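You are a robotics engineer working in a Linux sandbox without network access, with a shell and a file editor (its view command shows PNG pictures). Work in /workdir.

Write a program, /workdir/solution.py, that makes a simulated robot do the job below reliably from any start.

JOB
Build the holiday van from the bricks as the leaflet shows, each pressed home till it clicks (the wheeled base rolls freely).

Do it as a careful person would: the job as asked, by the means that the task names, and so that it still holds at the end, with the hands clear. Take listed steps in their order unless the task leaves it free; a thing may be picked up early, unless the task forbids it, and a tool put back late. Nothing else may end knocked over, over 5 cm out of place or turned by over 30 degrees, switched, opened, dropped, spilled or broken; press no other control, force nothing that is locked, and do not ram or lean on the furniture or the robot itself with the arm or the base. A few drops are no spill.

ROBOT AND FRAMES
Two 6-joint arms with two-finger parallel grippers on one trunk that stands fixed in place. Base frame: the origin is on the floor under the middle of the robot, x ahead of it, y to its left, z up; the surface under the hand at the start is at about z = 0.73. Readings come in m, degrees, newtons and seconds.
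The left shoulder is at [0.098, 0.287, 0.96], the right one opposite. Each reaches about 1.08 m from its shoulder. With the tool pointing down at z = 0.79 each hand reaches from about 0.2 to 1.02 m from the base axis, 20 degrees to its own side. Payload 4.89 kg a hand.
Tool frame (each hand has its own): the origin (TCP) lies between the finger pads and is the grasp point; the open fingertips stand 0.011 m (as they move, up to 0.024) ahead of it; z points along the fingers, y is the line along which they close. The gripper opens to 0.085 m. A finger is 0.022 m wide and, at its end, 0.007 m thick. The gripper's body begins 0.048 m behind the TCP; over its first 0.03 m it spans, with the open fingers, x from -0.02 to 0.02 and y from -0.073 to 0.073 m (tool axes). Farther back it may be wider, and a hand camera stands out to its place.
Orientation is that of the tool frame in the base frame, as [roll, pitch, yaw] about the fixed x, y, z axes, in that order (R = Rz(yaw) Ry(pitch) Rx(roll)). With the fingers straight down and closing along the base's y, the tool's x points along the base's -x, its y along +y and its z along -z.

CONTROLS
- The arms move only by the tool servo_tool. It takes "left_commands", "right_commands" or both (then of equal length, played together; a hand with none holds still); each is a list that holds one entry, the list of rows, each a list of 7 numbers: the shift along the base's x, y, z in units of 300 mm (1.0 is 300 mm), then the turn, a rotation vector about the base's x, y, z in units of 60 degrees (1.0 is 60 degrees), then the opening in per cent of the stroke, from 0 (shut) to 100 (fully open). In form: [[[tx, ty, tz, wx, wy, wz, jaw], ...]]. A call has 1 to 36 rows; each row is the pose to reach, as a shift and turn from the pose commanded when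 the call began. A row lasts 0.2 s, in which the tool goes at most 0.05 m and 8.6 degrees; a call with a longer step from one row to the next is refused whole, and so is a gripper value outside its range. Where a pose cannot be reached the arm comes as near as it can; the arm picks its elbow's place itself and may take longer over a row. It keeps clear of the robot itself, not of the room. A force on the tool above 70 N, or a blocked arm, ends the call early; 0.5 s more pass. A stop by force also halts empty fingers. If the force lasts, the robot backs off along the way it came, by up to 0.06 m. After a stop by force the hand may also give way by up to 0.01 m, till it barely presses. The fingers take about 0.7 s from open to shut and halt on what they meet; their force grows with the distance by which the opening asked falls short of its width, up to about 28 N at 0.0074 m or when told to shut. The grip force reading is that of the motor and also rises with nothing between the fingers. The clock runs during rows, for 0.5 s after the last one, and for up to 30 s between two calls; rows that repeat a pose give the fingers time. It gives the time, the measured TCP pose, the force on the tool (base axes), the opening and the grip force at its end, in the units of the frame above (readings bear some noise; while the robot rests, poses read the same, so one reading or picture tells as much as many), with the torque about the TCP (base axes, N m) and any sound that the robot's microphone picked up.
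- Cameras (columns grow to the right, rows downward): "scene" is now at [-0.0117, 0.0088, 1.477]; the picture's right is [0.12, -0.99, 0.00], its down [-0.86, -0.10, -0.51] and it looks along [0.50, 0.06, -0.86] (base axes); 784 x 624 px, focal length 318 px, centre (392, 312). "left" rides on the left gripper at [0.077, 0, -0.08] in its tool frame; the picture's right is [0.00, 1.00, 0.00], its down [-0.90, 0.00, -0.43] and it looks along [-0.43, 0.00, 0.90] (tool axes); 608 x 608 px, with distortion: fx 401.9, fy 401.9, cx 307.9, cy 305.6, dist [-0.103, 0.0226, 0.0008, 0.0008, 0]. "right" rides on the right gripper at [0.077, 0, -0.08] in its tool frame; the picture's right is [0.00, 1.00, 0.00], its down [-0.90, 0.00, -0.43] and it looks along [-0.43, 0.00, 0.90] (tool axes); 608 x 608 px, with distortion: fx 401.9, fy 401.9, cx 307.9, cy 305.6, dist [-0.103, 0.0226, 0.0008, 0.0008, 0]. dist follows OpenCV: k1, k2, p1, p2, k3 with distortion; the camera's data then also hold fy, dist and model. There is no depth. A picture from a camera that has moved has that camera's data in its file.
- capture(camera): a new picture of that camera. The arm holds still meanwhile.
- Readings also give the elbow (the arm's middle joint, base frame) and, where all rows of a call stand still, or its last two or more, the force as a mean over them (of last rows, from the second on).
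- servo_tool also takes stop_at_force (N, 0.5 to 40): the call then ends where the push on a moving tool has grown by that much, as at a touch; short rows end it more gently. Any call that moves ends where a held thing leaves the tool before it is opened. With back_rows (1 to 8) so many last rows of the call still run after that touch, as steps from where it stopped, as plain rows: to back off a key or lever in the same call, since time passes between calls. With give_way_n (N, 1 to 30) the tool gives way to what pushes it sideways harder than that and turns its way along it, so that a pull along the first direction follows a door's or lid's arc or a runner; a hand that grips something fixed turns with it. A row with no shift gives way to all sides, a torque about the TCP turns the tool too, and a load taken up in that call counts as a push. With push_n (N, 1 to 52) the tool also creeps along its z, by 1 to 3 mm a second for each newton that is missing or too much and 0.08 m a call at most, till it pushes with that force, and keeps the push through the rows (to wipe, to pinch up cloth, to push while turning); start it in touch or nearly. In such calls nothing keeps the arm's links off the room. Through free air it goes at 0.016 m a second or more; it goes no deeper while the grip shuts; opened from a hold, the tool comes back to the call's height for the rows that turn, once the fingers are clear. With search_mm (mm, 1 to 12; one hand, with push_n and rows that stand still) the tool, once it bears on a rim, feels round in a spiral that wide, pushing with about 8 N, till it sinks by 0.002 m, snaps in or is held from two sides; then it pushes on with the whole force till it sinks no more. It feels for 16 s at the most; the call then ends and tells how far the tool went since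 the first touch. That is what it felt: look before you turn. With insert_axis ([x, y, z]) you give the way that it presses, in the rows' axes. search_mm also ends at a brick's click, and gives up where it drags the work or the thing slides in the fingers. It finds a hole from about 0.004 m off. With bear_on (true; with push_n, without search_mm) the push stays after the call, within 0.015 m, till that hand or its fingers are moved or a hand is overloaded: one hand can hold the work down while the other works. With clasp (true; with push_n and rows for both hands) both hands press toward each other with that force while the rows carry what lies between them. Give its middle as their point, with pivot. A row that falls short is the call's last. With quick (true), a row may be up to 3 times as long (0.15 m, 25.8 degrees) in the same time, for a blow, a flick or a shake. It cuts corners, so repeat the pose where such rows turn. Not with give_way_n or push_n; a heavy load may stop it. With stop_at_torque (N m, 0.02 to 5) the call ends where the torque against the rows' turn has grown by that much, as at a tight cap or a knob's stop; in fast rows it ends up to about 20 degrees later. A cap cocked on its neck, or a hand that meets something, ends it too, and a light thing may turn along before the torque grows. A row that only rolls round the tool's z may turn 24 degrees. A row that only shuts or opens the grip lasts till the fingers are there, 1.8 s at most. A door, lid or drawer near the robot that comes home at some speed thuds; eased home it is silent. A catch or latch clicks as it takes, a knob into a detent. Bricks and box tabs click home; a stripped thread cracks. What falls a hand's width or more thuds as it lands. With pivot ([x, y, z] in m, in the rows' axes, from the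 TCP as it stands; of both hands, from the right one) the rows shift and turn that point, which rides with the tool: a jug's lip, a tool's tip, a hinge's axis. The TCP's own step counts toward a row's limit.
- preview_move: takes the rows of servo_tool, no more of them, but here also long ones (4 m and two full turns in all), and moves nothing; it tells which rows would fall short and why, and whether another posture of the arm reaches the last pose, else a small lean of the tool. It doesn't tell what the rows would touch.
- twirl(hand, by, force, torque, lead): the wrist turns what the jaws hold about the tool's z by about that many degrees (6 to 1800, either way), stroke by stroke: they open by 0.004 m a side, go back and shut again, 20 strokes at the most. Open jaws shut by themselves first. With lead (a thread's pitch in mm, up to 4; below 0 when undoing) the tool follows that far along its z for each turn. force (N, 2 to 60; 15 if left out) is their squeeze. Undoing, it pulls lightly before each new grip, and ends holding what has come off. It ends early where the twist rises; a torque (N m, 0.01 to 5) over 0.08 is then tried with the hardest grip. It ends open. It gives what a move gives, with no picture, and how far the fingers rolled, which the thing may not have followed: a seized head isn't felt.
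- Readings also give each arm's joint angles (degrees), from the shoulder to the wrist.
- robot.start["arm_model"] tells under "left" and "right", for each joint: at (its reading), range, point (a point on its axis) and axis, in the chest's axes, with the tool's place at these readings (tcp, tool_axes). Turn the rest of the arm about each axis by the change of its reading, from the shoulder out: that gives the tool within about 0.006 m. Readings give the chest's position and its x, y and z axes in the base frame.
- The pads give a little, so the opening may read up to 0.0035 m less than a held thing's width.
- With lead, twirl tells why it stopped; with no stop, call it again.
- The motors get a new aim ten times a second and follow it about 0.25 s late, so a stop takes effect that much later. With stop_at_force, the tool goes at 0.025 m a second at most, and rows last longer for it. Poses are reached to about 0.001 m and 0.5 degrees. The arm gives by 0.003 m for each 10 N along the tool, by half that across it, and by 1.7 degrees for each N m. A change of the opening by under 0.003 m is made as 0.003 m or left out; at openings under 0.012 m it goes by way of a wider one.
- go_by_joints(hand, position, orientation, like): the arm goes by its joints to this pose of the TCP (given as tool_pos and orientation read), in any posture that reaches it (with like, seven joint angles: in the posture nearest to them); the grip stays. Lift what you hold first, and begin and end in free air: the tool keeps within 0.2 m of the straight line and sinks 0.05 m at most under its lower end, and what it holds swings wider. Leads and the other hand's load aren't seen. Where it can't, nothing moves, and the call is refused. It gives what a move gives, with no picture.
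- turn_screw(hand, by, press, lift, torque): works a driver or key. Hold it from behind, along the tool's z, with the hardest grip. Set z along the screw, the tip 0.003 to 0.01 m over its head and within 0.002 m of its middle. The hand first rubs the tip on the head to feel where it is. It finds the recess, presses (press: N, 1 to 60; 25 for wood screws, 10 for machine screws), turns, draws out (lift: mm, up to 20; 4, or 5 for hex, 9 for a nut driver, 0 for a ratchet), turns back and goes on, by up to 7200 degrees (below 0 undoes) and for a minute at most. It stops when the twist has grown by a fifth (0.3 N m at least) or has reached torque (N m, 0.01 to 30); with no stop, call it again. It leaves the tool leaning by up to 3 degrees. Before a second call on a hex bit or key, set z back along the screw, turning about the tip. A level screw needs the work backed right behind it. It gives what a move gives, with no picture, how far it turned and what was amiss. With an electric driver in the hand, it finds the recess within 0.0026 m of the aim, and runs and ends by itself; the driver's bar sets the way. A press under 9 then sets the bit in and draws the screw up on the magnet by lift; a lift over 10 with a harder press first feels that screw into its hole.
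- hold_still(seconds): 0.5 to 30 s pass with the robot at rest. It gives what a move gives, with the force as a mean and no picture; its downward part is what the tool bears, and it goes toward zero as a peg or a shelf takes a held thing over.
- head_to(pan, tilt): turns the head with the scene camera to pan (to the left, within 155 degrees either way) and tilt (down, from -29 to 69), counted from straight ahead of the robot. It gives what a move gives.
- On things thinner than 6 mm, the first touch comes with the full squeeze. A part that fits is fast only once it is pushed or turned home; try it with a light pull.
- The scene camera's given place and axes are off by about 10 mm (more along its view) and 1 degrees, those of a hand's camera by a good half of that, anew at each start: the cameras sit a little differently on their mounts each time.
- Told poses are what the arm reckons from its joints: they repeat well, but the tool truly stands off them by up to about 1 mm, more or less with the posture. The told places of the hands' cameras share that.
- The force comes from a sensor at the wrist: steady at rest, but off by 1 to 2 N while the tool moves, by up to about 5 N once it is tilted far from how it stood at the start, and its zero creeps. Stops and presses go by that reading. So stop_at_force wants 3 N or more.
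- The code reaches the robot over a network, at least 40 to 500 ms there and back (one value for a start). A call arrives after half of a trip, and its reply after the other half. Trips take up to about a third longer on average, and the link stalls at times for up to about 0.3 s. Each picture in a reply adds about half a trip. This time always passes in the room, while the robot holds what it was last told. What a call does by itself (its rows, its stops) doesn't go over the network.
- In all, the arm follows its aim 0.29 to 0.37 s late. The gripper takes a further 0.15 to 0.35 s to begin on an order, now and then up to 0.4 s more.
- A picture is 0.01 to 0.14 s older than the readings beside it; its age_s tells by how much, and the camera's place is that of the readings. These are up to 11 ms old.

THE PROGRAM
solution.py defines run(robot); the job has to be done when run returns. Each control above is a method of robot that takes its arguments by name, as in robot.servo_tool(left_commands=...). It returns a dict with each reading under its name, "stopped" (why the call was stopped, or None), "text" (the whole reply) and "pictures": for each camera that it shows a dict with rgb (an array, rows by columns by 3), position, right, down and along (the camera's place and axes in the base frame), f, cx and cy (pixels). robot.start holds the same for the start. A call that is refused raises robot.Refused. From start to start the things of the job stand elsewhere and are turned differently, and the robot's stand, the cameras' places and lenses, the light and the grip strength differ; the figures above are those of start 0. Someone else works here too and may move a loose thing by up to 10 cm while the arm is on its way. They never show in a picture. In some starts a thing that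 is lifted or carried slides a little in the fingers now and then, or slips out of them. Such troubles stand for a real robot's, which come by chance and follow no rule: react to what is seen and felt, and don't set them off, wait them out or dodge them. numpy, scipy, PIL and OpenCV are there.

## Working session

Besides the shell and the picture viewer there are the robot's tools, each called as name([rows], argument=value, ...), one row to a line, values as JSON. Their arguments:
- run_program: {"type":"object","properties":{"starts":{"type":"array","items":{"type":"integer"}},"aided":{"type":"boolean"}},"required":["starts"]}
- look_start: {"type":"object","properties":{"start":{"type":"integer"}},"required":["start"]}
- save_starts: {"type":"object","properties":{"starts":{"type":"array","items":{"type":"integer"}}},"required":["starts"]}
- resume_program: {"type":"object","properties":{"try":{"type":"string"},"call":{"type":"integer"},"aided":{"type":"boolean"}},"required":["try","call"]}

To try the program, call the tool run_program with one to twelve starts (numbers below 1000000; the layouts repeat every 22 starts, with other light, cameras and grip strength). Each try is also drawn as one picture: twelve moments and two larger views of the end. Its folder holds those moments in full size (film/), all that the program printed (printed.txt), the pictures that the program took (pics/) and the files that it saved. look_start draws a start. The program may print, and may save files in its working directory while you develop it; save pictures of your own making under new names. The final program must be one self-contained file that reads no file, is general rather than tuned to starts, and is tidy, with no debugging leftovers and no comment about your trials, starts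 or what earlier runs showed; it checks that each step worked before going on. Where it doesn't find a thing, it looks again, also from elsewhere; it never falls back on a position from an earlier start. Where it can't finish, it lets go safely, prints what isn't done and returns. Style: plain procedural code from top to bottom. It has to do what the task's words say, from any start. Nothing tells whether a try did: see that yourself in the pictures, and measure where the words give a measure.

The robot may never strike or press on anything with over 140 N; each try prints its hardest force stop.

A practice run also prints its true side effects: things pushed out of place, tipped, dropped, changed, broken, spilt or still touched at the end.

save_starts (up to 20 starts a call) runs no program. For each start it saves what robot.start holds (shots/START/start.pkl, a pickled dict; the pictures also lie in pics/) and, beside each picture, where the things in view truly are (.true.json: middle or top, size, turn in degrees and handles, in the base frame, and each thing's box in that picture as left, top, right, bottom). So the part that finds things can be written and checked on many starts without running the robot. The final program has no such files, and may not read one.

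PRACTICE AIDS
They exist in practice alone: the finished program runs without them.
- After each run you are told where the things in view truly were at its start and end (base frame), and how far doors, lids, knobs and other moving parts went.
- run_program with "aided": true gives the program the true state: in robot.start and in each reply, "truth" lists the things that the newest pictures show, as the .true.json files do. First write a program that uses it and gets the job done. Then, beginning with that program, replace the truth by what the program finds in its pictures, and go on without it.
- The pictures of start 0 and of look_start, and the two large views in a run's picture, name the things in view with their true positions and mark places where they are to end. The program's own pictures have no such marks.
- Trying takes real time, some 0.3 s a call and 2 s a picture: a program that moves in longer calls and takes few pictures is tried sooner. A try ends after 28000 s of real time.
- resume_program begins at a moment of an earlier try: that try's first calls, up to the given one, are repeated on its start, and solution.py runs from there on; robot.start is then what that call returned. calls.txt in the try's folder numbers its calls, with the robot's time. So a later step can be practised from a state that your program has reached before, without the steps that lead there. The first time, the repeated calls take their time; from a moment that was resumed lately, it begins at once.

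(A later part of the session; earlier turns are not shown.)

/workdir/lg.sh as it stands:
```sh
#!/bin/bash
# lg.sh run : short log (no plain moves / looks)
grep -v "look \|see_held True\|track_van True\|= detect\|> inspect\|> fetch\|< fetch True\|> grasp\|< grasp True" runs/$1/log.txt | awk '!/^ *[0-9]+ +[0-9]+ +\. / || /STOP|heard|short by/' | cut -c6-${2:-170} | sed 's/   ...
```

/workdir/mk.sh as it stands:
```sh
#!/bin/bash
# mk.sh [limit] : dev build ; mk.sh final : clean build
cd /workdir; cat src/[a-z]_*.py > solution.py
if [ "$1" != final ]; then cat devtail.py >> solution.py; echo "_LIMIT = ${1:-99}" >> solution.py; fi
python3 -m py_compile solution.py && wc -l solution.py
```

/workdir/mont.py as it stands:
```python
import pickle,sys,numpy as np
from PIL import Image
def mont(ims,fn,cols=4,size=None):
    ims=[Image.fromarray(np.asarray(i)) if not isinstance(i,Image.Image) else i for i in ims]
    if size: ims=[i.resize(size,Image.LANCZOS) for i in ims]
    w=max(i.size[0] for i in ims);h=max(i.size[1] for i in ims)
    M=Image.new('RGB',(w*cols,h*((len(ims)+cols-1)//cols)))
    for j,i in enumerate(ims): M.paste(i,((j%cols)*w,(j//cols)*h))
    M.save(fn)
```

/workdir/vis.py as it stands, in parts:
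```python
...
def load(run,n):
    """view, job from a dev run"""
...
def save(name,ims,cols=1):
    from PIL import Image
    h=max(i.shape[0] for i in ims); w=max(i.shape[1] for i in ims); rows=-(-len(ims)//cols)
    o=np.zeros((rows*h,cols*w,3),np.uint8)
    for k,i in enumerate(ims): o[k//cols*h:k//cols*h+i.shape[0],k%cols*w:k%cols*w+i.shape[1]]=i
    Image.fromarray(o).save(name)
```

run_program(starts=[159,160,161,162,163,164,166,168,169,170])

```text
start 159: the program ran to its end; ended at 1459 s after 616 calls; force stops 0; side effects: none; picture: runs/024_start159/film.png
truly, at the start (base frame, m): dark grey wheeled base middle [0.656, 0.125, 0.76], turned -91.0 degrees; blue two-by-four brick middle [0.606, -0.275, 0.754], turned 170.0 degrees; blue two-by-four brick middle [0.548, 0.349, 0.754], turned 90.0 degrees; blue two-by-four brick middle [0.433, 0.09, 0.754], turned 123.0 degrees; blue two-by-four sloped brick middle [0.488, -0.08, 0.754], turned -4.0 degrees; blue two-by-four brick middle [0.626, 0.392, 0.754], turned 142.0 degrees; white one-by-four window frame middle [0.479, 0.244, 0.763], turned -166.0 degrees; white one-by-three window frame middle [0.447, 0.387, 0.763], turned -61.0 degrees; white one-by-three window frame middle [0.449, 0.009, 0.763], turned 146.0 degrees; blue two-by-four brick middle [0.603, -0.091, 0.754], turned 58.0 degrees; white three-by-four building plate middle [0.478, 0.167, 0.747], turned -172.0 degrees; white three-by-four building plate middle [0.465, -0.328, 0.747], turned -113.0 degrees; red two-by-two brick middle [0.608, -0.211, 0.754], turned -54.0 degrees; yellow two-by-two brick middle [0.547, 0.27, 0.754], turned 90.0 degrees; green round brick middle [0.58, -0.349, 0.754], turned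 62.0 degrees; toy wheel middle [0.697, 0.173, 0.756], turned to -0.0 degrees (shut 0.0, open 360.0)
truly, at the end (base frame, m): dark grey wheeled base middle [0.679, 0.124, 0.76], turned -94.0 degrees; blue two-by-four brick middle [0.682, 0.172, 0.805], turned -4.0 degrees; blue two-by-four brick middle [0.682, 0.172, 0.786], turned 176.0 degrees; blue two-by-four brick middle [0.682, 0.172, 0.824], turned -4.0 degrees; blue two-by-four sloped brick middle [0.676, 0.076, 0.786], turned -94.0 degrees; blue two-by-four brick middle [0.678, 0.108, 0.786], turned -4.0 degrees; white one-by-four window frame middle [0.678, 0.1, 0.814], turned 176.0 degrees; white one-by-three window frame middle [0.656, 0.134, 0.814], turned -94.0 degrees; white one-by-three window frame middle [0.704, 0.13, 0.815], turned -94.0 degrees; blue two-by-four brick middle [0.68, 0.14, 0.786], turned 176.0 degrees; white three-by-four building plate middle [0.682, 0.164, 0.837], turned 176.0 degrees; white three-by-four building plate middle [0.679, 0.116, 0.837], turned 176.0 degrees; red two-by-two brick middle [0.682, 0.172, 0.85], turned -94.0 degrees; yellow two-by-two brick middle [0.68, 0.14, 0.85], turned 176.0 degrees; green round brick middle [0.678, 0.108, 0.85], turned -4.0 degrees
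truly, parts that move: toy wheel turns from 0 (shut) to 360 (open) degrees: -0 at the start, -23.2 to 35.5 on the way, -22.8 at the end
The brick slipped out of the fingers.
The brick slipped out of the fingers.
The brick isn't on yet: something is in its way.
The red slipped out of the fingers.
The van is built.
built 14 real 2286 s, 589 calls, cpu 340 s, 370 MB

start 160: the program ran to its end; ended at 1024 s after 546 calls; force stops 0; side effects: none; picture: runs/024_start160/film.png
truly, at the start (base frame, m): dark grey wheeled base middle [0.566, 0.072, 0.76], turned -90.0 degrees; blue two-by-four brick middle [0.5, -0.267, 0.754], turned 137.0 degrees; blue two-by-four brick middle [0.478, 0.33, 0.754], turned 117.0 degrees; blue two-by-four brick middle [0.484, 0.234, 0.754], turned -6.0 degrees; blue two-by-four sloped brick middle [0.536, -0.354, 0.754], turned -80.0 degrees; blue two-by-four brick middle [0.538, 0.298, 0.754], turned 87.0 degrees; white one-by-four window frame middle [0.409, 0.329, 0.763], turned 92.0 degrees; white one-by-three window frame middle [0.338, 0.306, 0.763], turned -179.0 degrees; white one-by-three window frame middle [0.398, 0.025, 0.763], turned -129.0 degrees; blue two-by-four brick middle [0.404, -0.445, 0.748], turned -178.0 degrees; white three-by-four building plate middle [0.464, 0.136, 0.747], turned -88.0 degrees; white three-by-four building plate middle [0.349, -0.232, 0.747], turned 43.0 degrees; red two-by-two brick middle [0.338, -0.056, 0.754], turned 129.0 degrees; yellow two-by-two brick middle [0.336, 0.145, 0.754], turned -97.0 degrees; green round brick middle [0.392, -0.336, 0.754], turned -2.0 degrees; toy wheel middle [0.606, 0.121, 0.756], turned to -0.0 degrees (shut 0.0, open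 360.0)
truly, at the end (base frame, m): dark grey wheeled base middle [0.56, 0.068, 0.76], turned -91.0 degrees; blue two-by-four brick middle [0.56, 0.052, 0.786], turned -1.0 degrees; blue two-by-four brick middle [0.56, 0.116, 0.786], turned 179.0 degrees; blue two-by-four brick middle [0.56, 0.084, 0.786], turned -1.0 degrees; blue two-by-four sloped brick middle [0.559, 0.02, 0.786], turned -91.0 degrees; blue two-by-four brick middle [0.561, 0.116, 0.824], turned 179.0 degrees; white one-by-four window frame middle [0.56, 0.044, 0.815], turned -1.0 degrees; white one-by-three window frame middle [0.536, 0.076, 0.815], turned -91.0 degrees; white one-by-three window frame middle [0.584, 0.076, 0.815], turned -90.0 degrees; blue two-by-four brick middle [0.56, 0.116, 0.805], turned 179.0 degrees; white three-by-four building plate middle [0.56, 0.108, 0.837], turned -1.0 degrees; white three-by-four building plate middle [0.56, 0.06, 0.837], turned -1.0 degrees; red two-by-two brick middle [0.561, 0.116, 0.85], turned 179.0 degrees; yellow two-by-two brick middle [0.56, 0.084, 0.85], turned -1.0 degrees; green round brick middle [0.56, 0.052, 0.85], turned -91.0 degrees
truly, parts that move: toy wheel turns from 0 (shut) to 360 (open) degrees: -0 at the start, -22.9 to 34.5 on the way, 26.4 at the end
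The brick slipped out of the fingers.
The brick slipped out of the fingers.
The red slipped out of the fingers.
The van is built.
built 14 real 1865 s, 515 calls, cpu 142 s, 340 MB

start 161: the program ran to its end; ended at 1437 s after 656 calls; force stops 0; side effects: none; picture: runs/024_start161/film.png
truly, at the start (base frame, m): dark grey wheeled base middle [0.667, 0.199, 0.76], turned -45.0 degrees; blue two-by-four brick middle [0.824, -0.033, 0.754], turned -141.0 degrees; blue two-by-four brick middle [0.379, 0.309, 0.754], turned 49.0 degrees; blue two-by-four brick middle [0.551, 0.257, 0.754], turned 147.0 degrees; blue two-by-four sloped brick middle [0.632, -0.06, 0.754], turned 98.0 degrees; blue two-by-four brick middle [0.452, 0.369, 0.754], turned 131.0 degrees; white one-by-four window frame middle [0.506, 0.092, 0.763], turned 174.0 degrees; white one-by-three window frame middle [0.362, 0.2, 0.763], turned 174.0 degrees; white one-by-three window frame middle [0.463, 0.286, 0.763], turned -15.0 degrees; blue two-by-four brick middle [0.925, -0.144, 0.754], turned 80.0 degrees; white three-by-four building plate middle [0.55, 0.171, 0.747], turned -43.0 degrees; white three-by-four building plate middle [0.711, -0.151, 0.747], turned -83.0 degrees; red two-by-two brick middle [0.96, -0.24, 0.749], turned 93.0 degrees; yellow two-by-two brick middle [0.579, 0.023, 0.754], turned -39.0 degrees; green round brick middle [0.73, 0.004, 0.754], turned 45.0 degrees; toy wheel middle [0.661, 0.262, 0.756], turned to -0.0 degrees (shut 0.0, open 360.0)
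truly, at the end (base frame, m): dark grey wheeled base middle [0.679, 0.183, 0.76], turned -47.0 degrees; blue two-by-four brick middle [0.69, 0.171, 0.786], turned 43.0 degrees; blue two-by-four brick middle [0.647, 0.218, 0.824], turned 43.0 degrees; blue two-by-four brick middle [0.668, 0.195, 0.786], turned 43.0 degrees; blue two-by-four sloped brick middle [0.712, 0.148, 0.786], turned -47.0 degrees; blue two-by-four brick middle [0.646, 0.218, 0.786], turned 43.0 degrees; white one-by-four window frame middle [0.696, 0.166, 0.815], turned -137.0 degrees; white one-by-three window frame middle [0.656, 0.173, 0.814], turned -47.0 degrees; blue two-by-four brick middle [0.647, 0.218, 0.805], turned -137.0 degrees; white three-by-four building plate middle [0.652, 0.212, 0.837], turned 43.0 degrees; white three-by-four building plate middle [0.685, 0.177, 0.837], turned -137.0 degrees; red two-by-two brick middle [0.647, 0.218, 0.85], turned -137.0 degrees; yellow two-by-two brick middle [0.668, 0.195, 0.85], turned 133.0 degrees; green round brick middle [0.69, 0.171, 0.85], turned -137.0 degrees
truly, parts that move: toy wheel turns from 0 (shut) to 360 (open) degrees: -0 at the start, -0 to 105.1 on the way, 19.6 at the end
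The brick slipped out of the fingers.
The brick slipped out of the fingers.
The windscreen slipped out of the fingers.
The window slipped out of the fingers.
The red slipped out of the fingers.
The van is built.
built 14 real 2282 s, 604 calls, cpu 272 s, 345 MB

start 162: the program ran to its end; ended at 1137 s after 561 calls; force stops 0; side effects: none; picture: runs/024_start162/film.png
truly, at the start (base frame, m): dark grey wheeled base middle [0.561, 0.082, 0.76], turned -91.0 degrees; blue two-by-four brick middle [0.371, -0.082, 0.754], turned 21.0 degrees; blue two-by-four brick middle [0.327, 0.311, 0.753], turned -36.0 degrees; blue two-by-four brick middle [0.537, 0.28, 0.754], turned -33.0 degrees; blue two-by-four sloped brick middle [0.511, -0.368, 0.754], turned 71.0 degrees; blue two-by-four brick middle [0.521, 0.361, 0.754], turned -162.0 degrees; white one-by-four window frame middle [0.319, 0.231, 0.76], turned 149.0 degrees; white one-by-three window frame middle [0.394, 0.353, 0.763], turned 72.0 degrees; white one-by-three window frame middle [0.318, -0.002, 0.76], turned -14.0 degrees; blue two-by-four brick middle [0.34, -0.352, 0.754], turned -157.0 degrees; white three-by-four building plate middle [0.459, 0.146, 0.747], turned -89.0 degrees; white three-by-four building plate middle [0.38, -0.202, 0.747], turned -45.0 degrees; red two-by-two brick middle [0.537, -0.115, 0.754], turned 56.0 degrees; yellow two-by-two brick middle [0.441, 0.289, 0.754], turned 39.0 degrees; green round brick middle [0.505, -0.263, 0.754], turned -43.0 degrees; toy wheel middle [0.601, 0.13, 0.756], turned to -0.0 degrees (shut 0.0, open 360.0)
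truly, at the end (base frame, m): dark grey wheeled base middle [0.562, 0.09, 0.76], turned -92.0 degrees; blue two-by-four brick middle [0.563, 0.138, 0.786], turned 178.0 degrees; blue two-by-four brick middle [0.563, 0.138, 0.824], turned -1.0 degrees; blue two-by-four brick middle [0.562, 0.106, 0.786], turned -2.0 degrees; blue two-by-four sloped brick middle [0.56, 0.042, 0.786], turned -92.0 degrees; blue two-by-four brick middle [0.563, 0.138, 0.805], turned -1.0 degrees; white one-by-four window frame middle [0.561, 0.066, 0.815], turned -2.0 degrees; white one-by-three window frame middle [0.586, 0.097, 0.815], turned 88.0 degrees; white one-by-three window frame middle [0.538, 0.098, 0.815], turned -92.0 degrees; blue two-by-four brick middle [0.561, 0.074, 0.786], turned 178.0 degrees; white three-by-four building plate middle [0.561, 0.082, 0.837], turned -2.0 degrees; white three-by-four building plate middle [0.563, 0.13, 0.837], turned -2.0 degrees; red two-by-two brick middle [0.563, 0.138, 0.85], turned 178.0 degrees; yellow two-by-two brick middle [0.562, 0.106, 0.85], turned 178.0 degrees; green round brick middle [0.561, 0.074, 0.85], turned 178.0 degrees
truly, parts that move: toy wheel turns from 0 (shut) to 360 (open) degrees: -0 at the start, -33 to 6.6 on the way, -17.4 at the end
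The brick slipped out of the fingers.
The brick slipped out of the fingers.
The plate slipped out of the fingers.
The van is built.
built 14 real 1900 s, 522 calls, cpu 191 s, 339 MB

start 163: the program ran to its end; ended at 1067 s after 367 calls; force stops 0; side effects: none; picture: runs/024_start163/film.png
truly, at the start (base frame, m): dark grey wheeled base middle [0.566, 0.122, 0.76], turned -90.0 degrees; blue two-by-four brick middle [0.535, -0.086, 0.754], turned 28.0 degrees; blue two-by-four brick middle [0.317, 0.145, 0.747], turned -86.0 degrees; blue two-by-four brick middle [0.533, 0.253, 0.754], turned 93.0 degrees; blue two-by-four sloped brick middle [0.392, -0.133, 0.754], turned 97.0 degrees; blue two-by-four brick middle [0.538, 0.348, 0.754], turned 87.0 degrees; white one-by-four window frame middle [0.428, 0.339, 0.763], turned 170.0 degrees; white one-by-three window frame middle [0.358, 0.408, 0.763], turned -119.0 degrees; white one-by-three window frame middle [0.401, 0.155, 0.763], turned 112.0 degrees; blue two-by-four brick middle [0.345, -0.21, 0.754], turned -8.0 degrees; white three-by-four building plate middle [0.464, 0.186, 0.747], turned -88.0 degrees; white three-by-four building plate middle [0.342, -0.006, 0.747], turned 126.0 degrees; red two-by-two brick middle [0.426, -0.347, 0.754], turned -75.0 degrees; yellow two-by-two brick middle [0.474, 0.39, 0.754], turned -99.0 degrees; green round brick middle [0.436, -0.226, 0.754], turned -93.0 degrees; toy wheel middle [0.606, 0.171, 0.756], turned to -0.0 degrees (shut 0.0, open 360.0)
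truly, at the end (base frame, m): dark grey wheeled base middle [0.566, 0.119, 0.76], turned -92.0 degrees; blue two-by-four brick middle [0.567, 0.167, 0.786], turned 178.0 degrees; blue two-by-four brick middle [0.317, 0.145, 0.747], turned -87.0 degrees; blue two-by-four brick middle [0.566, 0.135, 0.786], turned 178.0 degrees; blue two-by-four sloped brick middle [0.564, 0.071, 0.786], turned -92.0 degrees; blue two-by-four brick middle [0.565, 0.103, 0.786], turned 178.0 degrees; white one-by-four window frame middle [0.565, 0.095, 0.815], turned -2.0 degrees; white one-by-three window frame middle [0.59, 0.126, 0.815], turned 89.0 degrees; white one-by-three window frame middle [0.652, 0.148, 0.75], turned -157.0 degrees; blue two-by-four brick middle [0.567, 0.167, 0.805], turned -2.0 degrees; white three-by-four building plate middle [0.464, 0.186, 0.747], turned -88.0 degrees; white three-by-four building plate middle [0.342, -0.006, 0.747], turned 126.0 degrees; red two-by-two brick middle [0.426, -0.347, 0.754], turned -75.0 degrees; yellow two-by-two brick middle [0.474, 0.39, 0.754], turned -99.0 degrees; green round brick middle [0.436, -0.226, 0.754], turned -93.0 degrees
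truly, parts that move: toy wheel turns from 0 (shut) to 360 (open) degrees: -0 at the start, -0 to 28 on the way, 10.1 at the end
The brick slipped out of the fingers.
The brick slipped out of the fingers.
The window slipped out of the fingers.
Not done: the window of step 5 and all after it aren't on.
built 7 real 1781 s, 357 calls, cpu 420 s, 408 MB

start 164: the program ran to its end; ended at 1321 s after 560 calls; force stops 0; side effects: none; picture: runs/024_start164/film.png
truly, at the start (base frame, m): dark grey wheeled base middle [0.666, 0.072, 0.76], turned -90.0 degrees; blue two-by-four brick middle [0.631, -0.291, 0.754], turned 42.0 degrees; blue two-by-four brick middle [0.558, 0.26, 0.754], turned -81.0 degrees; blue two-by-four brick middle [0.5, 0.226, 0.754], turned -97.0 degrees; blue two-by-four sloped brick middle [0.468, -0.025, 0.754], turned 72.0 degrees; blue two-by-four brick middle [0.621, 0.348, 0.754], turned -176.0 degrees; white one-by-four window frame middle [0.44, 0.05, 0.763], turned 44.0 degrees; white one-by-three window frame middle [0.443, 0.39, 0.758], turned -99.0 degrees; white one-by-three window frame middle [0.511, 0.321, 0.763], turned -102.0 degrees; blue two-by-four brick middle [0.49, -0.237, 0.754], turned -27.0 degrees; white three-by-four building plate middle [0.564, 0.136, 0.747], turned -88.0 degrees; white three-by-four building plate middle [0.456, -0.113, 0.747], turned 178.0 degrees; red two-by-two brick middle [0.551, -0.307, 0.754], turned -39.0 degrees; yellow two-by-two brick middle [0.491, 0.149, 0.754], turned -142.0 degrees; green round brick middle [0.625, -0.133, 0.754], turned -15.0 degrees; toy wheel middle [0.626, 0.122, 0.756], turned to -0.0 degrees (shut 0.0, open 360.0)
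truly, at the end (base frame, m): dark grey wheeled base middle [0.661, 0.073, 0.76], turned -91.0 degrees; blue two-by-four brick middle [0.662, 0.121, 0.805], turned 179.0 degrees; blue two-by-four brick middle [0.661, 0.089, 0.786], turned -1.0 degrees; blue two-by-four brick middle [0.662, 0.121, 0.786], turned -1.0 degrees; blue two-by-four sloped brick middle [0.66, 0.025, 0.786], turned -91.0 degrees; blue two-by-four brick middle [0.662, 0.121, 0.824], turned 179.0 degrees; white one-by-four window frame middle [0.661, 0.049, 0.815], turned -1.0 degrees; white one-by-three window frame middle [0.685, 0.08, 0.815], turned 89.0 degrees; white one-by-three window frame middle [0.637, 0.081, 0.815], turned 89.0 degrees; blue two-by-four brick middle [0.661, 0.057, 0.786], turned -1.0 degrees; white three-by-four building plate middle [0.662, 0.113, 0.837], turned -1.0 degrees; white three-by-four building plate middle [0.661, 0.065, 0.837], turned 179.0 degrees; red two-by-two brick middle [0.662, 0.121, 0.85], turned 89.0 degrees; yellow two-by-two brick middle [0.662, 0.089, 0.85], turned -91.0 degrees; green round brick middle [0.661, 0.057, 0.85], turned 179.0 degrees
truly, parts that move: toy wheel turns from 0 (shut) to 360 (open) degrees: -0 at the start, -44.9 to 21 on the way, -44.9 at the end
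The brick slipped out of the fingers.
The window slipped out of the fingers.
The brick slipped out of the fingers.
The plate slipped out of the fingers.
The van is built.
built 14 real 2295 s, 521 calls, cpu 225 s, 338 MB

start 166: the program ran to its end; ended at 973 s after 334 calls; force stops 0; side effects: none; picture: runs/024_start166/film.png
truly, at the start (base frame, m): dark grey wheeled base middle [0.666, 0.072, 0.76], turned -90.0 degrees; blue two-by-four brick middle [0.515, -0.184, 0.754], turned -70.0 degrees; blue two-by-four brick middle [0.571, 0.34, 0.754], turned -119.0 degrees; blue two-by-four brick middle [0.633, 0.203, 0.754], turned 93.0 degrees; blue two-by-four sloped brick middle [0.548, -0.416, 0.754], turned -55.0 degrees; blue two-by-four brick middle [0.638, 0.298, 0.754], turned 87.0 degrees; white one-by-four window frame middle [0.576, 0.278, 0.763], turned 179.0 degrees; white one-by-three window frame middle [0.484, 0.384, 0.759], turned 84.0 degrees; white one-by-three window frame middle [0.449, 0.056, 0.763], turned 160.0 degrees; blue two-by-four brick middle [0.628, -0.278, 0.754], turned -132.0 degrees; white three-by-four building plate middle [0.564, 0.136, 0.747], turned -88.0 degrees; white three-by-four building plate middle [0.448, -0.075, 0.747], turned 147.0 degrees; red two-by-two brick middle [0.453, -0.188, 0.754], turned -164.0 degrees; yellow two-by-two brick middle [0.42, 0.303, 0.748], turned -12.0 degrees; green round brick middle [0.621, -0.349, 0.754], turned 120.0 degrees; toy wheel middle [0.706, 0.121, 0.756], turned to -0.0 degrees (shut 0.0, open 360.0)
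truly, at the end (base frame, m): dark grey wheeled base middle [0.659, 0.071, 0.76], turned -92.0 degrees; blue two-by-four brick middle [0.661, 0.119, 0.805], turned -2.0 degrees; blue two-by-four brick middle [0.658, 0.055, 0.786], turned -2.0 degrees; blue two-by-four brick middle [0.659, 0.087, 0.786], turned -2.0 degrees; blue two-by-four sloped brick middle [0.657, 0.023, 0.786], turned -92.0 degrees; blue two-by-four brick middle [0.661, 0.119, 0.786], turned 178.0 degrees; white one-by-four window frame middle [0.658, 0.047, 0.815], turned -2.0 degrees; white one-by-three window frame middle [0.683, 0.078, 0.815], turned 87.0 degrees; white one-by-three window frame middle [0.711, 0.083, 0.766], turned -165.0 degrees; blue two-by-four brick middle [0.628, -0.278, 0.754], turned -132.0 degrees; white three-by-four building plate middle [0.564, 0.136, 0.747], turned -88.0 degrees; white three-by-four building plate middle [0.448, -0.075, 0.747], turned 147.0 degrees; red two-by-two brick middle [0.453, -0.188, 0.754], turned -164.0 degrees; yellow two-by-two brick middle [0.42, 0.303, 0.748], turned -12.0 degrees; green round brick middle [0.621, -0.349, 0.754], turned 120.0 degrees
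truly, parts that move: toy wheel turns from 0 (shut) to 360 (open) degrees: -0 at the start, -0 to 24.8 on the way, 1 at the end
The brick slipped out of the fingers.
The window slipped out of the fingers.
Not done: the window of step 5 and all after it aren't on.
built 7 real 1475 s, 325 calls, cpu 248 s, 341 MB

start 168: the program ran to its end; ended at 1082 s after 529 calls; force stops 0; side effects: none; picture: runs/024_start168/film.png
truly, at the start (base frame, m): dark grey wheeled base middle [0.616, 0.072, 0.76], turned -90.0 degrees; blue two-by-four brick middle [0.363, -0.162, 0.747], turned 82.0 degrees; blue two-by-four brick middle [0.505, 0.295, 0.754], turned 91.0 degrees; blue two-by-four brick middle [0.513, 0.383, 0.75], turned -133.0 degrees; blue two-by-four sloped brick middle [0.378, -0.324, 0.752], turned -80.0 degrees; blue two-by-four brick middle [0.584, 0.334, 0.754], turned -87.0 degrees; white one-by-four window frame middle [0.417, 0.217, 0.763], turned 87.0 degrees; white one-by-three window frame middle [0.427, 0.332, 0.763], turned 179.0 degrees; white one-by-three window frame middle [0.472, -0.17, 0.763], turned -14.0 degrees; blue two-by-four brick middle [0.431, -0.24, 0.754], turned 174.0 degrees; white three-by-four building plate middle [0.429, 0.014, 0.747], turned -24.0 degrees; white three-by-four building plate middle [0.57, -0.207, 0.747], turned 82.0 degrees; red two-by-two brick middle [0.577, -0.369, 0.754], turned 92.0 degrees; yellow two-by-two brick middle [0.464, 0.217, 0.754], turned 54.0 degrees; green round brick middle [0.523, -0.117, 0.754], turned 103.0 degrees; toy wheel middle [0.656, 0.121, 0.756], turned to -0.0 degrees (shut 0.0, open 360.0)
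truly, at the end (base frame, m): dark grey wheeled base middle [0.615, 0.072, 0.76], turned -92.0 degrees; blue two-by-four brick middle [0.616, 0.12, 0.824], turned -2.0 degrees; blue two-by-four brick middle [0.615, 0.088, 0.786], turned 178.0 degrees; blue two-by-four brick middle [0.614, 0.056, 0.786], turned 178.0 degrees; blue two-by-four sloped brick middle [0.613, 0.024, 0.786], turned -92.0 degrees; blue two-by-four brick middle [0.616, 0.12, 0.805], turned 178.0 degrees; white one-by-four window frame middle [0.614, 0.048, 0.815], turned -2.0 degrees; white one-by-three window frame middle [0.591, 0.081, 0.815], turned -92.0 degrees; white one-by-three window frame middle [0.639, 0.079, 0.814], turned 88.0 degrees; blue two-by-four brick middle [0.616, 0.12, 0.786], turned 178.0 degrees; white three-by-four building plate middle [0.616, 0.112, 0.837], turned -2.0 degrees; white three-by-four building plate middle [0.615, 0.064, 0.837], turned -2.0 degrees; red two-by-two brick middle [0.616, 0.12, 0.85], turned 178.0 degrees; yellow two-by-two brick middle [0.615, 0.088, 0.85], turned 178.0 degrees; green round brick middle [0.614, 0.056, 0.85], turned -2.0 degrees
truly, parts that move: toy wheel turns from 0 (shut) to 360 (open) degrees: -0 at the start, -12.1 to 21 on the way, 9.6 at the end
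The brick slipped out of the fingers.
The brick slipped out of the fingers.
The red slipped out of the fingers.
The van is built.
built 14 real 1889 s, 502 calls, cpu 170 s, 340 MB

start 169: the program ran to its end; ended at 1465 s after 623 calls; force stops 0; side effects: none; picture: runs/024_start169/film.png
truly, at the start (base frame, m): dark grey wheeled base middle [0.608, 0.106, 0.76], turned -90.0 degrees; blue two-by-four brick middle [0.399, -0.342, 0.754], turned 12.0 degrees; blue two-by-four brick middle [0.471, 0.256, 0.754], turned -153.0 degrees; blue two-by-four brick middle [0.585, 0.245, 0.754], turned 97.0 degrees; blue two-by-four sloped brick middle [0.559, -0.318, 0.754], turned 2.0 degrees; blue two-by-four brick middle [0.478, 0.411, 0.751], turned 102.0 degrees; white one-by-four window frame middle [0.41, -0.063, 0.763], turned -6.0 degrees; white one-by-three window frame middle [0.386, 0.193, 0.763], turned -77.0 degrees; white one-by-three window frame middle [0.425, 0.415, 0.759], turned 75.0 degrees; blue two-by-four brick middle [0.574, -0.145, 0.754], turned -42.0 degrees; white three-by-four building plate middle [0.505, 0.168, 0.747], turned -88.0 degrees; white three-by-four building plate middle [0.407, -0.18, 0.747], turned -143.0 degrees; red two-by-two brick middle [0.51, -0.228, 0.754], turned -30.0 degrees; yellow two-by-two brick middle [0.361, 0.031, 0.747], turned 7.0 degrees; green round brick middle [0.497, -0.38, 0.754], turned 60.0 degrees; toy wheel middle [0.567, 0.154, 0.756], turned to -0.0 degrees (shut 0.0, open 360.0)
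truly, at the end (base frame, m): dark grey wheeled base middle [0.609, 0.109, 0.76], turned -90.0 degrees; blue two-by-four brick middle [0.609, 0.157, 0.805], turned -180.0 degrees; blue two-by-four brick middle [0.609, 0.157, 0.786], turned -180.0 degrees; blue two-by-four brick middle [0.609, 0.125, 0.786], turned -180.0 degrees; blue two-by-four sloped brick middle [0.609, 0.061, 0.786], turned -90.0 degrees; blue two-by-four brick middle [0.609, 0.157, 0.824], turned 0.0 degrees; white one-by-four window frame middle [0.609, 0.085, 0.815], turned 0.0 degrees; white one-by-three window frame middle [0.585, 0.117, 0.815], turned 90.0 degrees; blue two-by-four brick middle [0.609, 0.093, 0.786], turned -180.0 degrees; white three-by-four building plate middle [0.609, 0.149, 0.837], turned 0.0 degrees; white three-by-four building plate middle [0.609, 0.101, 0.837], turned -180.0 degrees; red two-by-two brick middle [0.609, 0.157, 0.85], turned 90.0 degrees; yellow two-by-two brick middle [0.609, 0.125, 0.85], turned 0.0 degrees; green round brick middle [0.609, 0.093, 0.85], turned 0.0 degrees
truly, parts that move: toy wheel turns from 0 (shut) to 360 (open) degrees: -0 at the start, -16.6 to 13.5 on the way, -10.7 at the end
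The brick slipped out of the fingers.
The window slipped out of the fingers.
The yellow slipped out of the fingers.
The green slipped out of the fingers.
The green slipped out of the fingers.
The van is built.
built 14 real 2270 s, 585 calls, cpu 204 s, 394 MB

start 170: the program ran to its end; ended at 1033 s after 544 calls; force stops 0; side effects: none; picture: runs/024_start170/film.png
truly, at the start (base frame, m): dark grey wheeled base middle [0.616, 0.122, 0.76], turned -90.0 degrees; blue two-by-four brick middle [0.524, -0.087, 0.754], turned -5.0 degrees; blue two-by-four brick middle [0.427, 0.365, 0.754], turned -36.0 degrees; blue two-by-four brick middle [0.563, 0.264, 0.754], turned -163.0 degrees; blue two-by-four sloped brick middle [0.541, -0.251, 0.754], turned 88.0 degrees; blue two-by-four brick middle [0.532, 0.425, 0.753], turned 102.0 degrees; white one-by-four window frame middle [0.489, 0.258, 0.763], turned -101.0 degrees; white one-by-three window frame middle [0.438, 0.015, 0.763], turned -71.0 degrees; white one-by-three window frame middle [0.454, 0.294, 0.763], turned -94.0 degrees; blue two-by-four brick middle [0.404, -0.378, 0.754], turned 111.0 degrees; white three-by-four building plate middle [0.39, 0.1, 0.747], turned 180.0 degrees; white three-by-four building plate middle [0.418, -0.203, 0.747], turned 51.0 degrees; red two-by-two brick middle [0.57, -0.362, 0.754], turned 116.0 degrees; yellow two-by-two brick middle [0.452, 0.124, 0.754], turned -85.0 degrees; green round brick middle [0.436, -0.067, 0.754], turned 80.0 degrees; toy wheel middle [0.576, 0.172, 0.756], turned to -0.0 degrees (shut 0.0, open 360.0)
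truly, at the end (base frame, m): dark grey wheeled base middle [0.611, 0.128, 0.76], turned -93.0 degrees; blue two-by-four brick middle [0.613, 0.176, 0.786], turned -3.0 degrees; blue two-by-four brick middle [0.613, 0.176, 0.824], turned 177.0 degrees; blue two-by-four brick middle [0.611, 0.144, 0.786], turned 177.0 degrees; blue two-by-four sloped brick middle [0.608, 0.08, 0.786], turned -93.0 degrees; blue two-by-four brick middle [0.61, 0.112, 0.786], turned 177.0 degrees; white one-by-four window frame middle [0.61, 0.104, 0.815], turned 177.0 degrees; white one-by-three window frame middle [0.635, 0.135, 0.814], turned -93.0 degrees; white one-by-three window frame middle [0.587, 0.137, 0.815], turned -93.0 degrees; blue two-by-four brick middle [0.613, 0.176, 0.805], turned 177.0 degrees; white three-by-four building plate middle [0.613, 0.168, 0.837], turned -3.0 degrees; white three-by-four building plate middle [0.61, 0.12, 0.837], turned -3.0 degrees; red two-by-two brick middle [0.613, 0.176, 0.85], turned 177.0 degrees; yellow two-by-two brick middle [0.612, 0.144, 0.85], turned -3.0 degrees; green round brick middle [0.61, 0.112, 0.85], turned -93.0 degrees
truly, parts that move: toy wheel turns from 0 (shut) to 360 (open) degrees: -0 at the start, -46.5 to 24.5 on the way, 0.3 at the end
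The brick slipped out of the fingers.
The windscreen slipped out of the fingers.
The plate slipped out of the fingers.
The red slipped out of the fingers.
The red slipped out of the fingers.
The van is built.
built 14 real 1871 s, 520 calls, cpu 154 s, 342 MB
```

```bash
cd /workdir; ./mk.sh; ./lg.sh 024_start163 200 | sed -n '/DROP 7/,$p' | head -70
```

```text
1994 solution.py
```

```bash
cd /workdir && grep -v "see_held True" runs/024_start166/log.txt | sed -n '/DROP 7/,$p' | grep -v "^ *[0-9]* *[0-9]* *\. " | cut -c6-200 | sed 's/  */ /g' | head -60
```

```text
(no output)
```

```bash
cd /workdir && grep -H "@@@@\|####" runs/024_start16[36]/log.txt | cut -c1-120 | sed 's/  */ /g'; for r in 163 166; do echo == $r; grep -v "see_held True" runs/024_start$r/log.txt | awk '/@@@@ DROP [5-9]/{f=1} f' | grep -v "^ *[0-9]* *[0-9]* *\. " | cut -c6-200 | sed 's/  */ /g' | head -48; done
```

```text
runs/024_start163/log.txt: 263 42 #### BUILD 0 brick
runs/024_start163/log.txt: 300 49 @@@@ DROP 0 brick [ -9. -10.1 30. ]
runs/024_start163/log.txt: 454 84 #### BUILD 1 brick
runs/024_start163/log.txt: 574 119 #### BUILD 2 brick
runs/024_start163/log.txt: 650 145 #### BUILD 3 slope
runs/024_start163/log.txt: 730 168 #### BUILD 4 windscreen
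runs/024_start163/log.txt: 808 191 #### BUILD 5 brick
runs/024_start163/log.txt: 886 216 #### BUILD 6 window
runs/024_start163/log.txt: 910 224 @@@@ DROP 6 window [25.5 -9.5 30. ]
runs/024_start163/log.txt:1100 265 #### BUILD 7 window
runs/024_start166/log.txt: 250 42 #### BUILD 0 brick
runs/024_start166/log.txt: 295 49 @@@@ DROP 0 brick [23.2 17.9 30. ]
runs/024_start166/log.txt: 410 77 #### BUILD 1 brick
runs/024_start166/log.txt: 522 106 #### BUILD 2 brick
runs/024_start166/log.txt: 606 126 #### BUILD 3 slope
runs/024_start166/log.txt: 683 145 #### BUILD 4 windscreen
runs/024_start166/log.txt: 776 169 #### BUILD 5 brick
runs/024_start166/log.txt: 866 192 #### BUILD 6 window
runs/024_start166/log.txt: 893 199 @@@@ DROP 6 window [-18. 17.8 30. ]
runs/024_start166/log.txt:1050 229 #### BUILD 7 window
== 163
224 @@@@ DROP 6 window [25.5 -9.5 30. ]
226 = measure it slipped out [25.2 -9.2 60.3 y-22.9 t0.1]
226 < put_on it slipped out 
226 > note_loss ()
226 > fetch (window, [-8.0 24.0 51.1 y0.0 t0.0])
226 > search_round (window, [580.2 102.3 893.9])
228 look left view57
228 = track_van True van[565.3 119.5 741.7 y-91.3 t0.0] s0.59/1.00 r0
228 = detect_stray None 
228 = detect (plate[463.4 185.2 741.9 y1.7 t0.0] s0.86/0.76 r422) 
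231 look left view58
231 = track_van True van[565.3 119.5 741.8 y-91.2 t0.0] s0.57/1.00 r0
231 = detect_stray None 
231 = detect (plate[463.6 185.1 742.0 y1.7 t0.0] s0.78/0.96 r678) 
235 look left view59
235 = track_van True van[565.1 119.5 741.8 y-91.2 t0.0] s0.65/1.00 r0
235 = detect_stray window[481.6 176.9 753.7 y99.4 t33.8] s0.67/1.00 r149 
235 = detect (plate[463.6 185.4 742.3 y1.6 t0.0] s0.82/0.74 r321, plate[342.0 -6.5 742.1 y36.4 t0.0] s0.71/1.00 r550) 
235 < search_round True 
235 = plan_for <left window tool[357.7 407.6 782.0 y60.7 t180.0] w16/27 BUILD> 
235 > inspect (left, window[357.7 407.6 741.6 y60.7 t0.0] s0.88/1.00 r374, -119.3)
237 look left view60
237 = detect (window[358.5 407.9 741.8 y60.8 t0.0] s0.93/1.00 r480, yellow[475.3 389.4 740.6 y80.8 t0.0] s0.90/1.00 r474) 
237 < inspect window[358.5 407.9 741.9 y60.8 t0.0] s0.93/1.00 r480 
237 = plan_for <left window tool[358.5 407.9 782.3 y60.8 t180.0] w16/27 BUILD> 
237 = gets_to True 
237 > grasp (<left window tool[358.5 407.9 782.3 y60.8 t180.0] w16/27 BUILD>)
240 < grasp True 
240 < fetch True 
240 > put_on ([-8.0 24.0 51.1 y0.0 t0.0])
243 look left view61
243 = track_van True van[565.4 119.3 742.1 y-91.2 t0.0] s0.60/0.81 r0
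243 = measure None [-1.4 -0.8 61.0 y-0.2 t0.2]
246 look left view62
246 = track_van True van[565.7 119.2 743.0 y-91.3 t0.0] s0.64/0.71 r0
246 = measure None [-2.2 -0.3 19.3 y0.4 t0.5]
248 look left view63
248 = track_van True van[565.7 119.1 742.9 y-91.3 t0.0] s0.61/0.71 r0
248 = measure None [-2.0 -0.2 20.6 y0.4 t0.4]
252 look left view64
252 = track_van True van[565.5 118.7 742.7 y-91.2 t0.0] s0.59/0.68 r0
252 = measure None [-0.0 -0.4 6.7 y-0.2 t0.5]
265 look left view65
265 = track_van True van[565.5 118.4 742.0 y-91.5 t0.0] s0.68/0.82 r0
265 = check_seat [0.8 -0.3 0.8 y0.1 t1.1] 
265 #### BUILD 7 window
265 > fetch (window, [-8.0 -24.0 51.1 y0.0 t0.0])
265 = plan_for <left window tool[496.6 186.7 785.5 y-173.2 t162.9] w48/59 down[546.9 292.5 778.3 y180.0 t160.0][550.0 292.5 742.0 y90.0 t0.0]> 
== 166
199 @@@@ DROP 6 window [-18. 17.8 30. ]
201 = measure it slipped out [-17.9 17.4 60.3 y6.1 t0.1]
201 < put_on it slipped out 
201 > note_loss ()
201 > fetch (window, [-8.0 24.0 51.1 y0.0 t0.0])
201 > search_round (window, [701.1 95.3 894.3])
204 look left view52
204 = track_van True van[658.8 71.7 742.1 y-92.4 t0.0] s0.65/1.00 r0
204 = detect_stray window[579.7 144.0 751.9 y91.7 t26.9] s0.63/1.00 r141 
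204 = detect (plate[564.0 136.4 742.0 y1.4 t0.0] s0.89/0.68 r250) 
207 look left view53
207 = track_van True van[658.8 71.4 742.1 y-92.4 t0.0] s0.66/1.00 r0
207 = detect_stray window[701.4 102.2 766.4 y-125.8 t90.1] s0.75/0.91 r241 
207 = detect (plate[564.2 135.8 742.6 y1.4 t0.0] s0.76/1.00 r726) 
207 < search_round True 
207 = plan_for <left window tool[485.0 392.3 776.9 y-95.8 t155.1] w16/27 BUILD> 
207 > inspect (left, window[483.2 375.4 740.2 y84.2 t24.9] s0.71/1.00 r268, 84.18)
209 look left view54
209 = detect (window[483.2 375.8 739.6 y84.4 t23.8] s0.83/1.00 r282, yellow[425.0 301.9 737.0 y78.2 t29.7] s0.80/1.00 r278) 
209 < inspect window[483.2 375.8 739.6 y84.4 t23.8] s0.83/1.00 r282 
209 = plan_for <left window tool[484.8 392.0 776.6 y-95.6 t156.2] w16/27 BUILD> 
209 = gets_to True 
209 > grasp (<left window tool[484.8 392.0 776.6 y-95.6 t156.2] w16/27 BUILD>)
212 < grasp True 
212 < fetch True 
212 > put_on ([-8.0 24.0 51.1 y0.0 t0.0])
214 look left view55
214 = track_van True van[658.8 71.5 742.1 y-92.4 t0.0] s0.68/0.80 r0
214 = measure None [-1.1 -0.7 60.5 y-0.1 t0.3]
217 look left view56
217 = track_van True van[658.9 71.2 742.5 y-92.4 t0.0] s0.67/0.69 r0
217 = measure None [-1.8 0.2 19.7 y-0.1 t0.1]
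220 look left view57
220 = track_van True van[658.9 71.4 742.7 y-92.4 t0.0] s0.64/0.67 r0
220 = measure None [0.6 -0.2 6.0 y-0.1 t0.6]
229 look left view58
229 = track_van True van[658.7 71.3 742.1 y-92.4 t0.0] s0.68/0.84 r0
229 = check_seat [1.1 0.1 1.3 y-0.1 t0.5] 
229 #### BUILD 7 window
229 > fetch (window, [-8.0 -24.0 51.1 y0.0 t0.0])
229 = plan_for None 
229 > inspect (left, window[701.4 102.2 766.4 y-125.8 t90.1] s0.75/0.91 r241, -27.37)
231 look left view59
231 = track_van True van[658.8 71.4 742.6 y-92.5 t0.0] s0.72/1.00 r0
231 < inspect window[701.8 102.2 765.2 y167.8 t89.6] s0.81/0.25 r241 
231 = plan_for None 
231 = plan_for None 
231 > inspect (left, window[701.8 102.2 765.2 y167.8 t89.6] s0.81/0.25 r241, -27.34)
```

```bash
cd /workdir && for r in 163 166; do echo == $r; grep -v "see_held True\|track_van True" runs/024_start$r/log.txt | awk '/#### BUILD 7/{f=1} f' | grep -v "^ *[0-9]* *[0-9]* *\. " | cut -c6-230 | sed 's/  */ /g' | grep -v "^ *\(brick\|plate\|red\|yellow\|green\)" | head -$([ $r = 163 ] && echo 62 || echo 30); done
```

```text
== 163
265 #### BUILD 7 window
265 > fetch (window, [-8.0 -24.0 51.1 y0.0 t0.0])
265 = plan_for <left window tool[496.6 186.7 785.5 y-173.2 t162.9] w48/59 down[546.9 292.5 778.3 y180.0 t160.0][550.0 292.5 742.0 y90.0 t0.0]> 
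265 > inspect (left, window[481.6 176.9 753.7 y99.4 t33.8] s0.67/1.00 r149, 8.091)
267 look left view66
267 = detect (plate[463.6 185.3 741.5 y1.7 t0.0] s0.75/1.00 r578) 
267 > survey (1)
269 look left view67
271 look left view68
274 look right view69
276 look right view70
276 = detect (plate[463.6 185.2 741.5 y1.7 t0.0] s0.76/1.00 r738, yellow[473.9 389.6 741.2 y80.9 t0.0] s0.83/1.00 r272, window[660.2 127.3 748.9 y-156.3 t89.7] s0.79/0.93 r431) 
276 = detect (plate[339.1 -20.4 736.0 y126.7 t0.0] s0.90/0.14 r126) 
276 = detect (green[435.6 -227.5 738.7 y86.5 t0.0] s0.75/1.00 r264, red[425.5 -350.8 736.8 y15.5 t0.0] s0.86/0.36 r138, window[658.7 127.7 750.2 y-156.4 t89.5] s0.66/0.82 r178) 
276 = detect (red[425.6 -347.1 742.4 y15.3 t0.0] s0.62/1.00 r214) 
276 < survey None [500.1 17.5 742.0 y0.0 t0.0] n=6
window[660.2 127.3 748.9 y-156.3 t89.7] s0.79/0.93 r431
276 = plan_for None 
276 > inspect (left, window[660.2 127.3 748.9 y-156.3 t89.7] s0.79/0.93 r431, -24.8)
279 look left view71
279 = detect (window[663.1 125.1 745.6 y-155.5 t101.0] s0.68/1.00 r335) 
279 < inspect window[663.1 125.1 745.6 y-155.5 t101.0] s0.68/1.00 r335 
279 = plan_for None 
279 = plan_for None 
279 > inspect (right, window[663.1 125.1 745.6 y-155.5 t101.0] s0.68/1.00 r335, 113.5)
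282 look right view72
282 = detect (window[660.2 128.0 749.7 y-156.5 t89.9] s0.70/1.00 r350) 
282 < inspect window[660.2 128.0 749.7 y-156.5 t89.9] s0.70/1.00 r350 
282 = plan_for None 
282 = plan_for None 
282 > inspect (left, window[660.2 128.0 749.7 y-156.5 t89.9] s0.70/1.00 r350, -94.74)
285 look left view73
285 = detect (window[659.5 126.8 748.2 y-157.0 t90.1] s0.72/1.00 r354) 
285 < inspect window[659.5 126.8 748.2 y-157.0 t90.1] s0.72/1.00 r354 
285 = plan_for None 
285 = plan_for None 
285 > inspect (left, window[659.5 126.8 748.2 y-157.0 t90.1] s0.72/1.00 r354, 105.2)
288 look left view74
288 = detect (window[660.2 127.4 749.6 y-156.4 t89.8] s0.73/1.00 r367) 
288 < inspect window[660.2 127.4 749.6 y-156.4 t89.8] s0.73/1.00 r367 
288 = plan_for None 
288 = plan_for None 
288 > inspect (right, window[660.2 127.4 749.6 y-156.4 t89.8] s0.73/1.00 r367, -86.22)
291 look right view75
291 = detect (window[659.8 128.0 749.2 y-156.8 t89.5] s0.75/1.00 r332) 
291 < inspect window[659.8 128.0 749.2 y-156.8 t89.5] s0.75/1.00 r332 
291 = plan_for None 
291 = plan_for None 
291 > inspect (left, window[659.8 128.0 749.2 y-156.8 t89.5] s0.75/1.00 r332, -24.75)
294 look left view76
294 = detect (window[659.9 127.4 749.1 y-156.4 t89.7] s0.80/1.00 r396) 
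294 < inspect window[659.9 127.4 749.1 y-156.4 t89.7] s0.80/1.00 r396 
294 = plan_for None 
294 = plan_for None 
294 > inspect (left, window[659.9 127.4 749.1 y-156.4 t89.7] s0.80/1.00 r396, -24.8)
296 look left view77
296 = detect (window[659.9 127.3 748.9 y-156.5 t89.7] s0.81/1.00 r411) 
296 < inspect window[659.9 127.3 748.9 y-156.5 t89.7] s0.81/1.00 r411 
296 = plan_for None 
296 = plan_for None 
296 > inspect (right, window[659.9 127.3 748.9 y-156.5 t89.7] s0.81/1.00 r411, 113.8)
299 look right view78
== 166
229 #### BUILD 7 window
229 > fetch (window, [-8.0 -24.0 51.1 y0.0 t0.0])
229 = plan_for None 
229 > inspect (left, window[701.4 102.2 766.4 y-125.8 t90.1] s0.75/0.91 r241, -27.37)
231 look left view59
231 < inspect window[701.8 102.2 765.2 y167.8 t89.6] s0.81/0.25 r241 
231 = plan_for None 
231 = plan_for None 
231 > inspect (left, window[701.8 102.2 765.2 y167.8 t89.6] s0.81/0.25 r241, -27.34)
233 look left view60
233 < inspect window[701.9 102.0 764.5 y153.9 t89.3] s0.80/0.25 r241 
233 = plan_for None 
233 = plan_for None 
233 > inspect (right, window[701.9 102.0 764.5 y153.9 t89.3] s0.80/0.25 r241, 107.7)
236 look right view61
236 < inspect window[702.1 103.0 765.4 y-143.5 t90.4] s0.75/1.00 r241 
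236 = plan_for None 
236 = plan_for None 
236 > inspect (right, window[702.1 103.0 765.4 y-143.5 t90.4] s0.75/1.00 r241, -32.29)
239 look right view62
239 < inspect window[701.9 102.1 763.8 y164.9 t89.3] s0.76/0.30 r241 
239 = plan_for None 
239 = plan_for None 
239 > inspect (right, window[701.9 102.1 763.8 y164.9 t89.3] s0.76/0.30 r241, 167.7)
242 look right view63
242 < inspect window[701.7 102.4 765.5 y179.8 t89.9] s0.73/1.00 r241 
242 = plan_for None 
242 = plan_for None 
242 > inspect (left, window[701.7 102.4 765.5 y179.8 t89.9] s0.73/1.00 r241, -157.3)
247 look left view64
```

```bash
cd /workdir && cat > t43.py <<'EOF'
from vis import *
ims=[]
for run,n in (('024_start163',57),('024_start163',58),('024_start163',59),('024_start166',52),('024_start166',53),('024_start166',59)):
    v,job=load(run,n); ims.append(v['rgb'].astype(np.uint8)[30:480])
save('o.png',ims,3)
EOF
python3 t43.py
```

```text
(no output)
```

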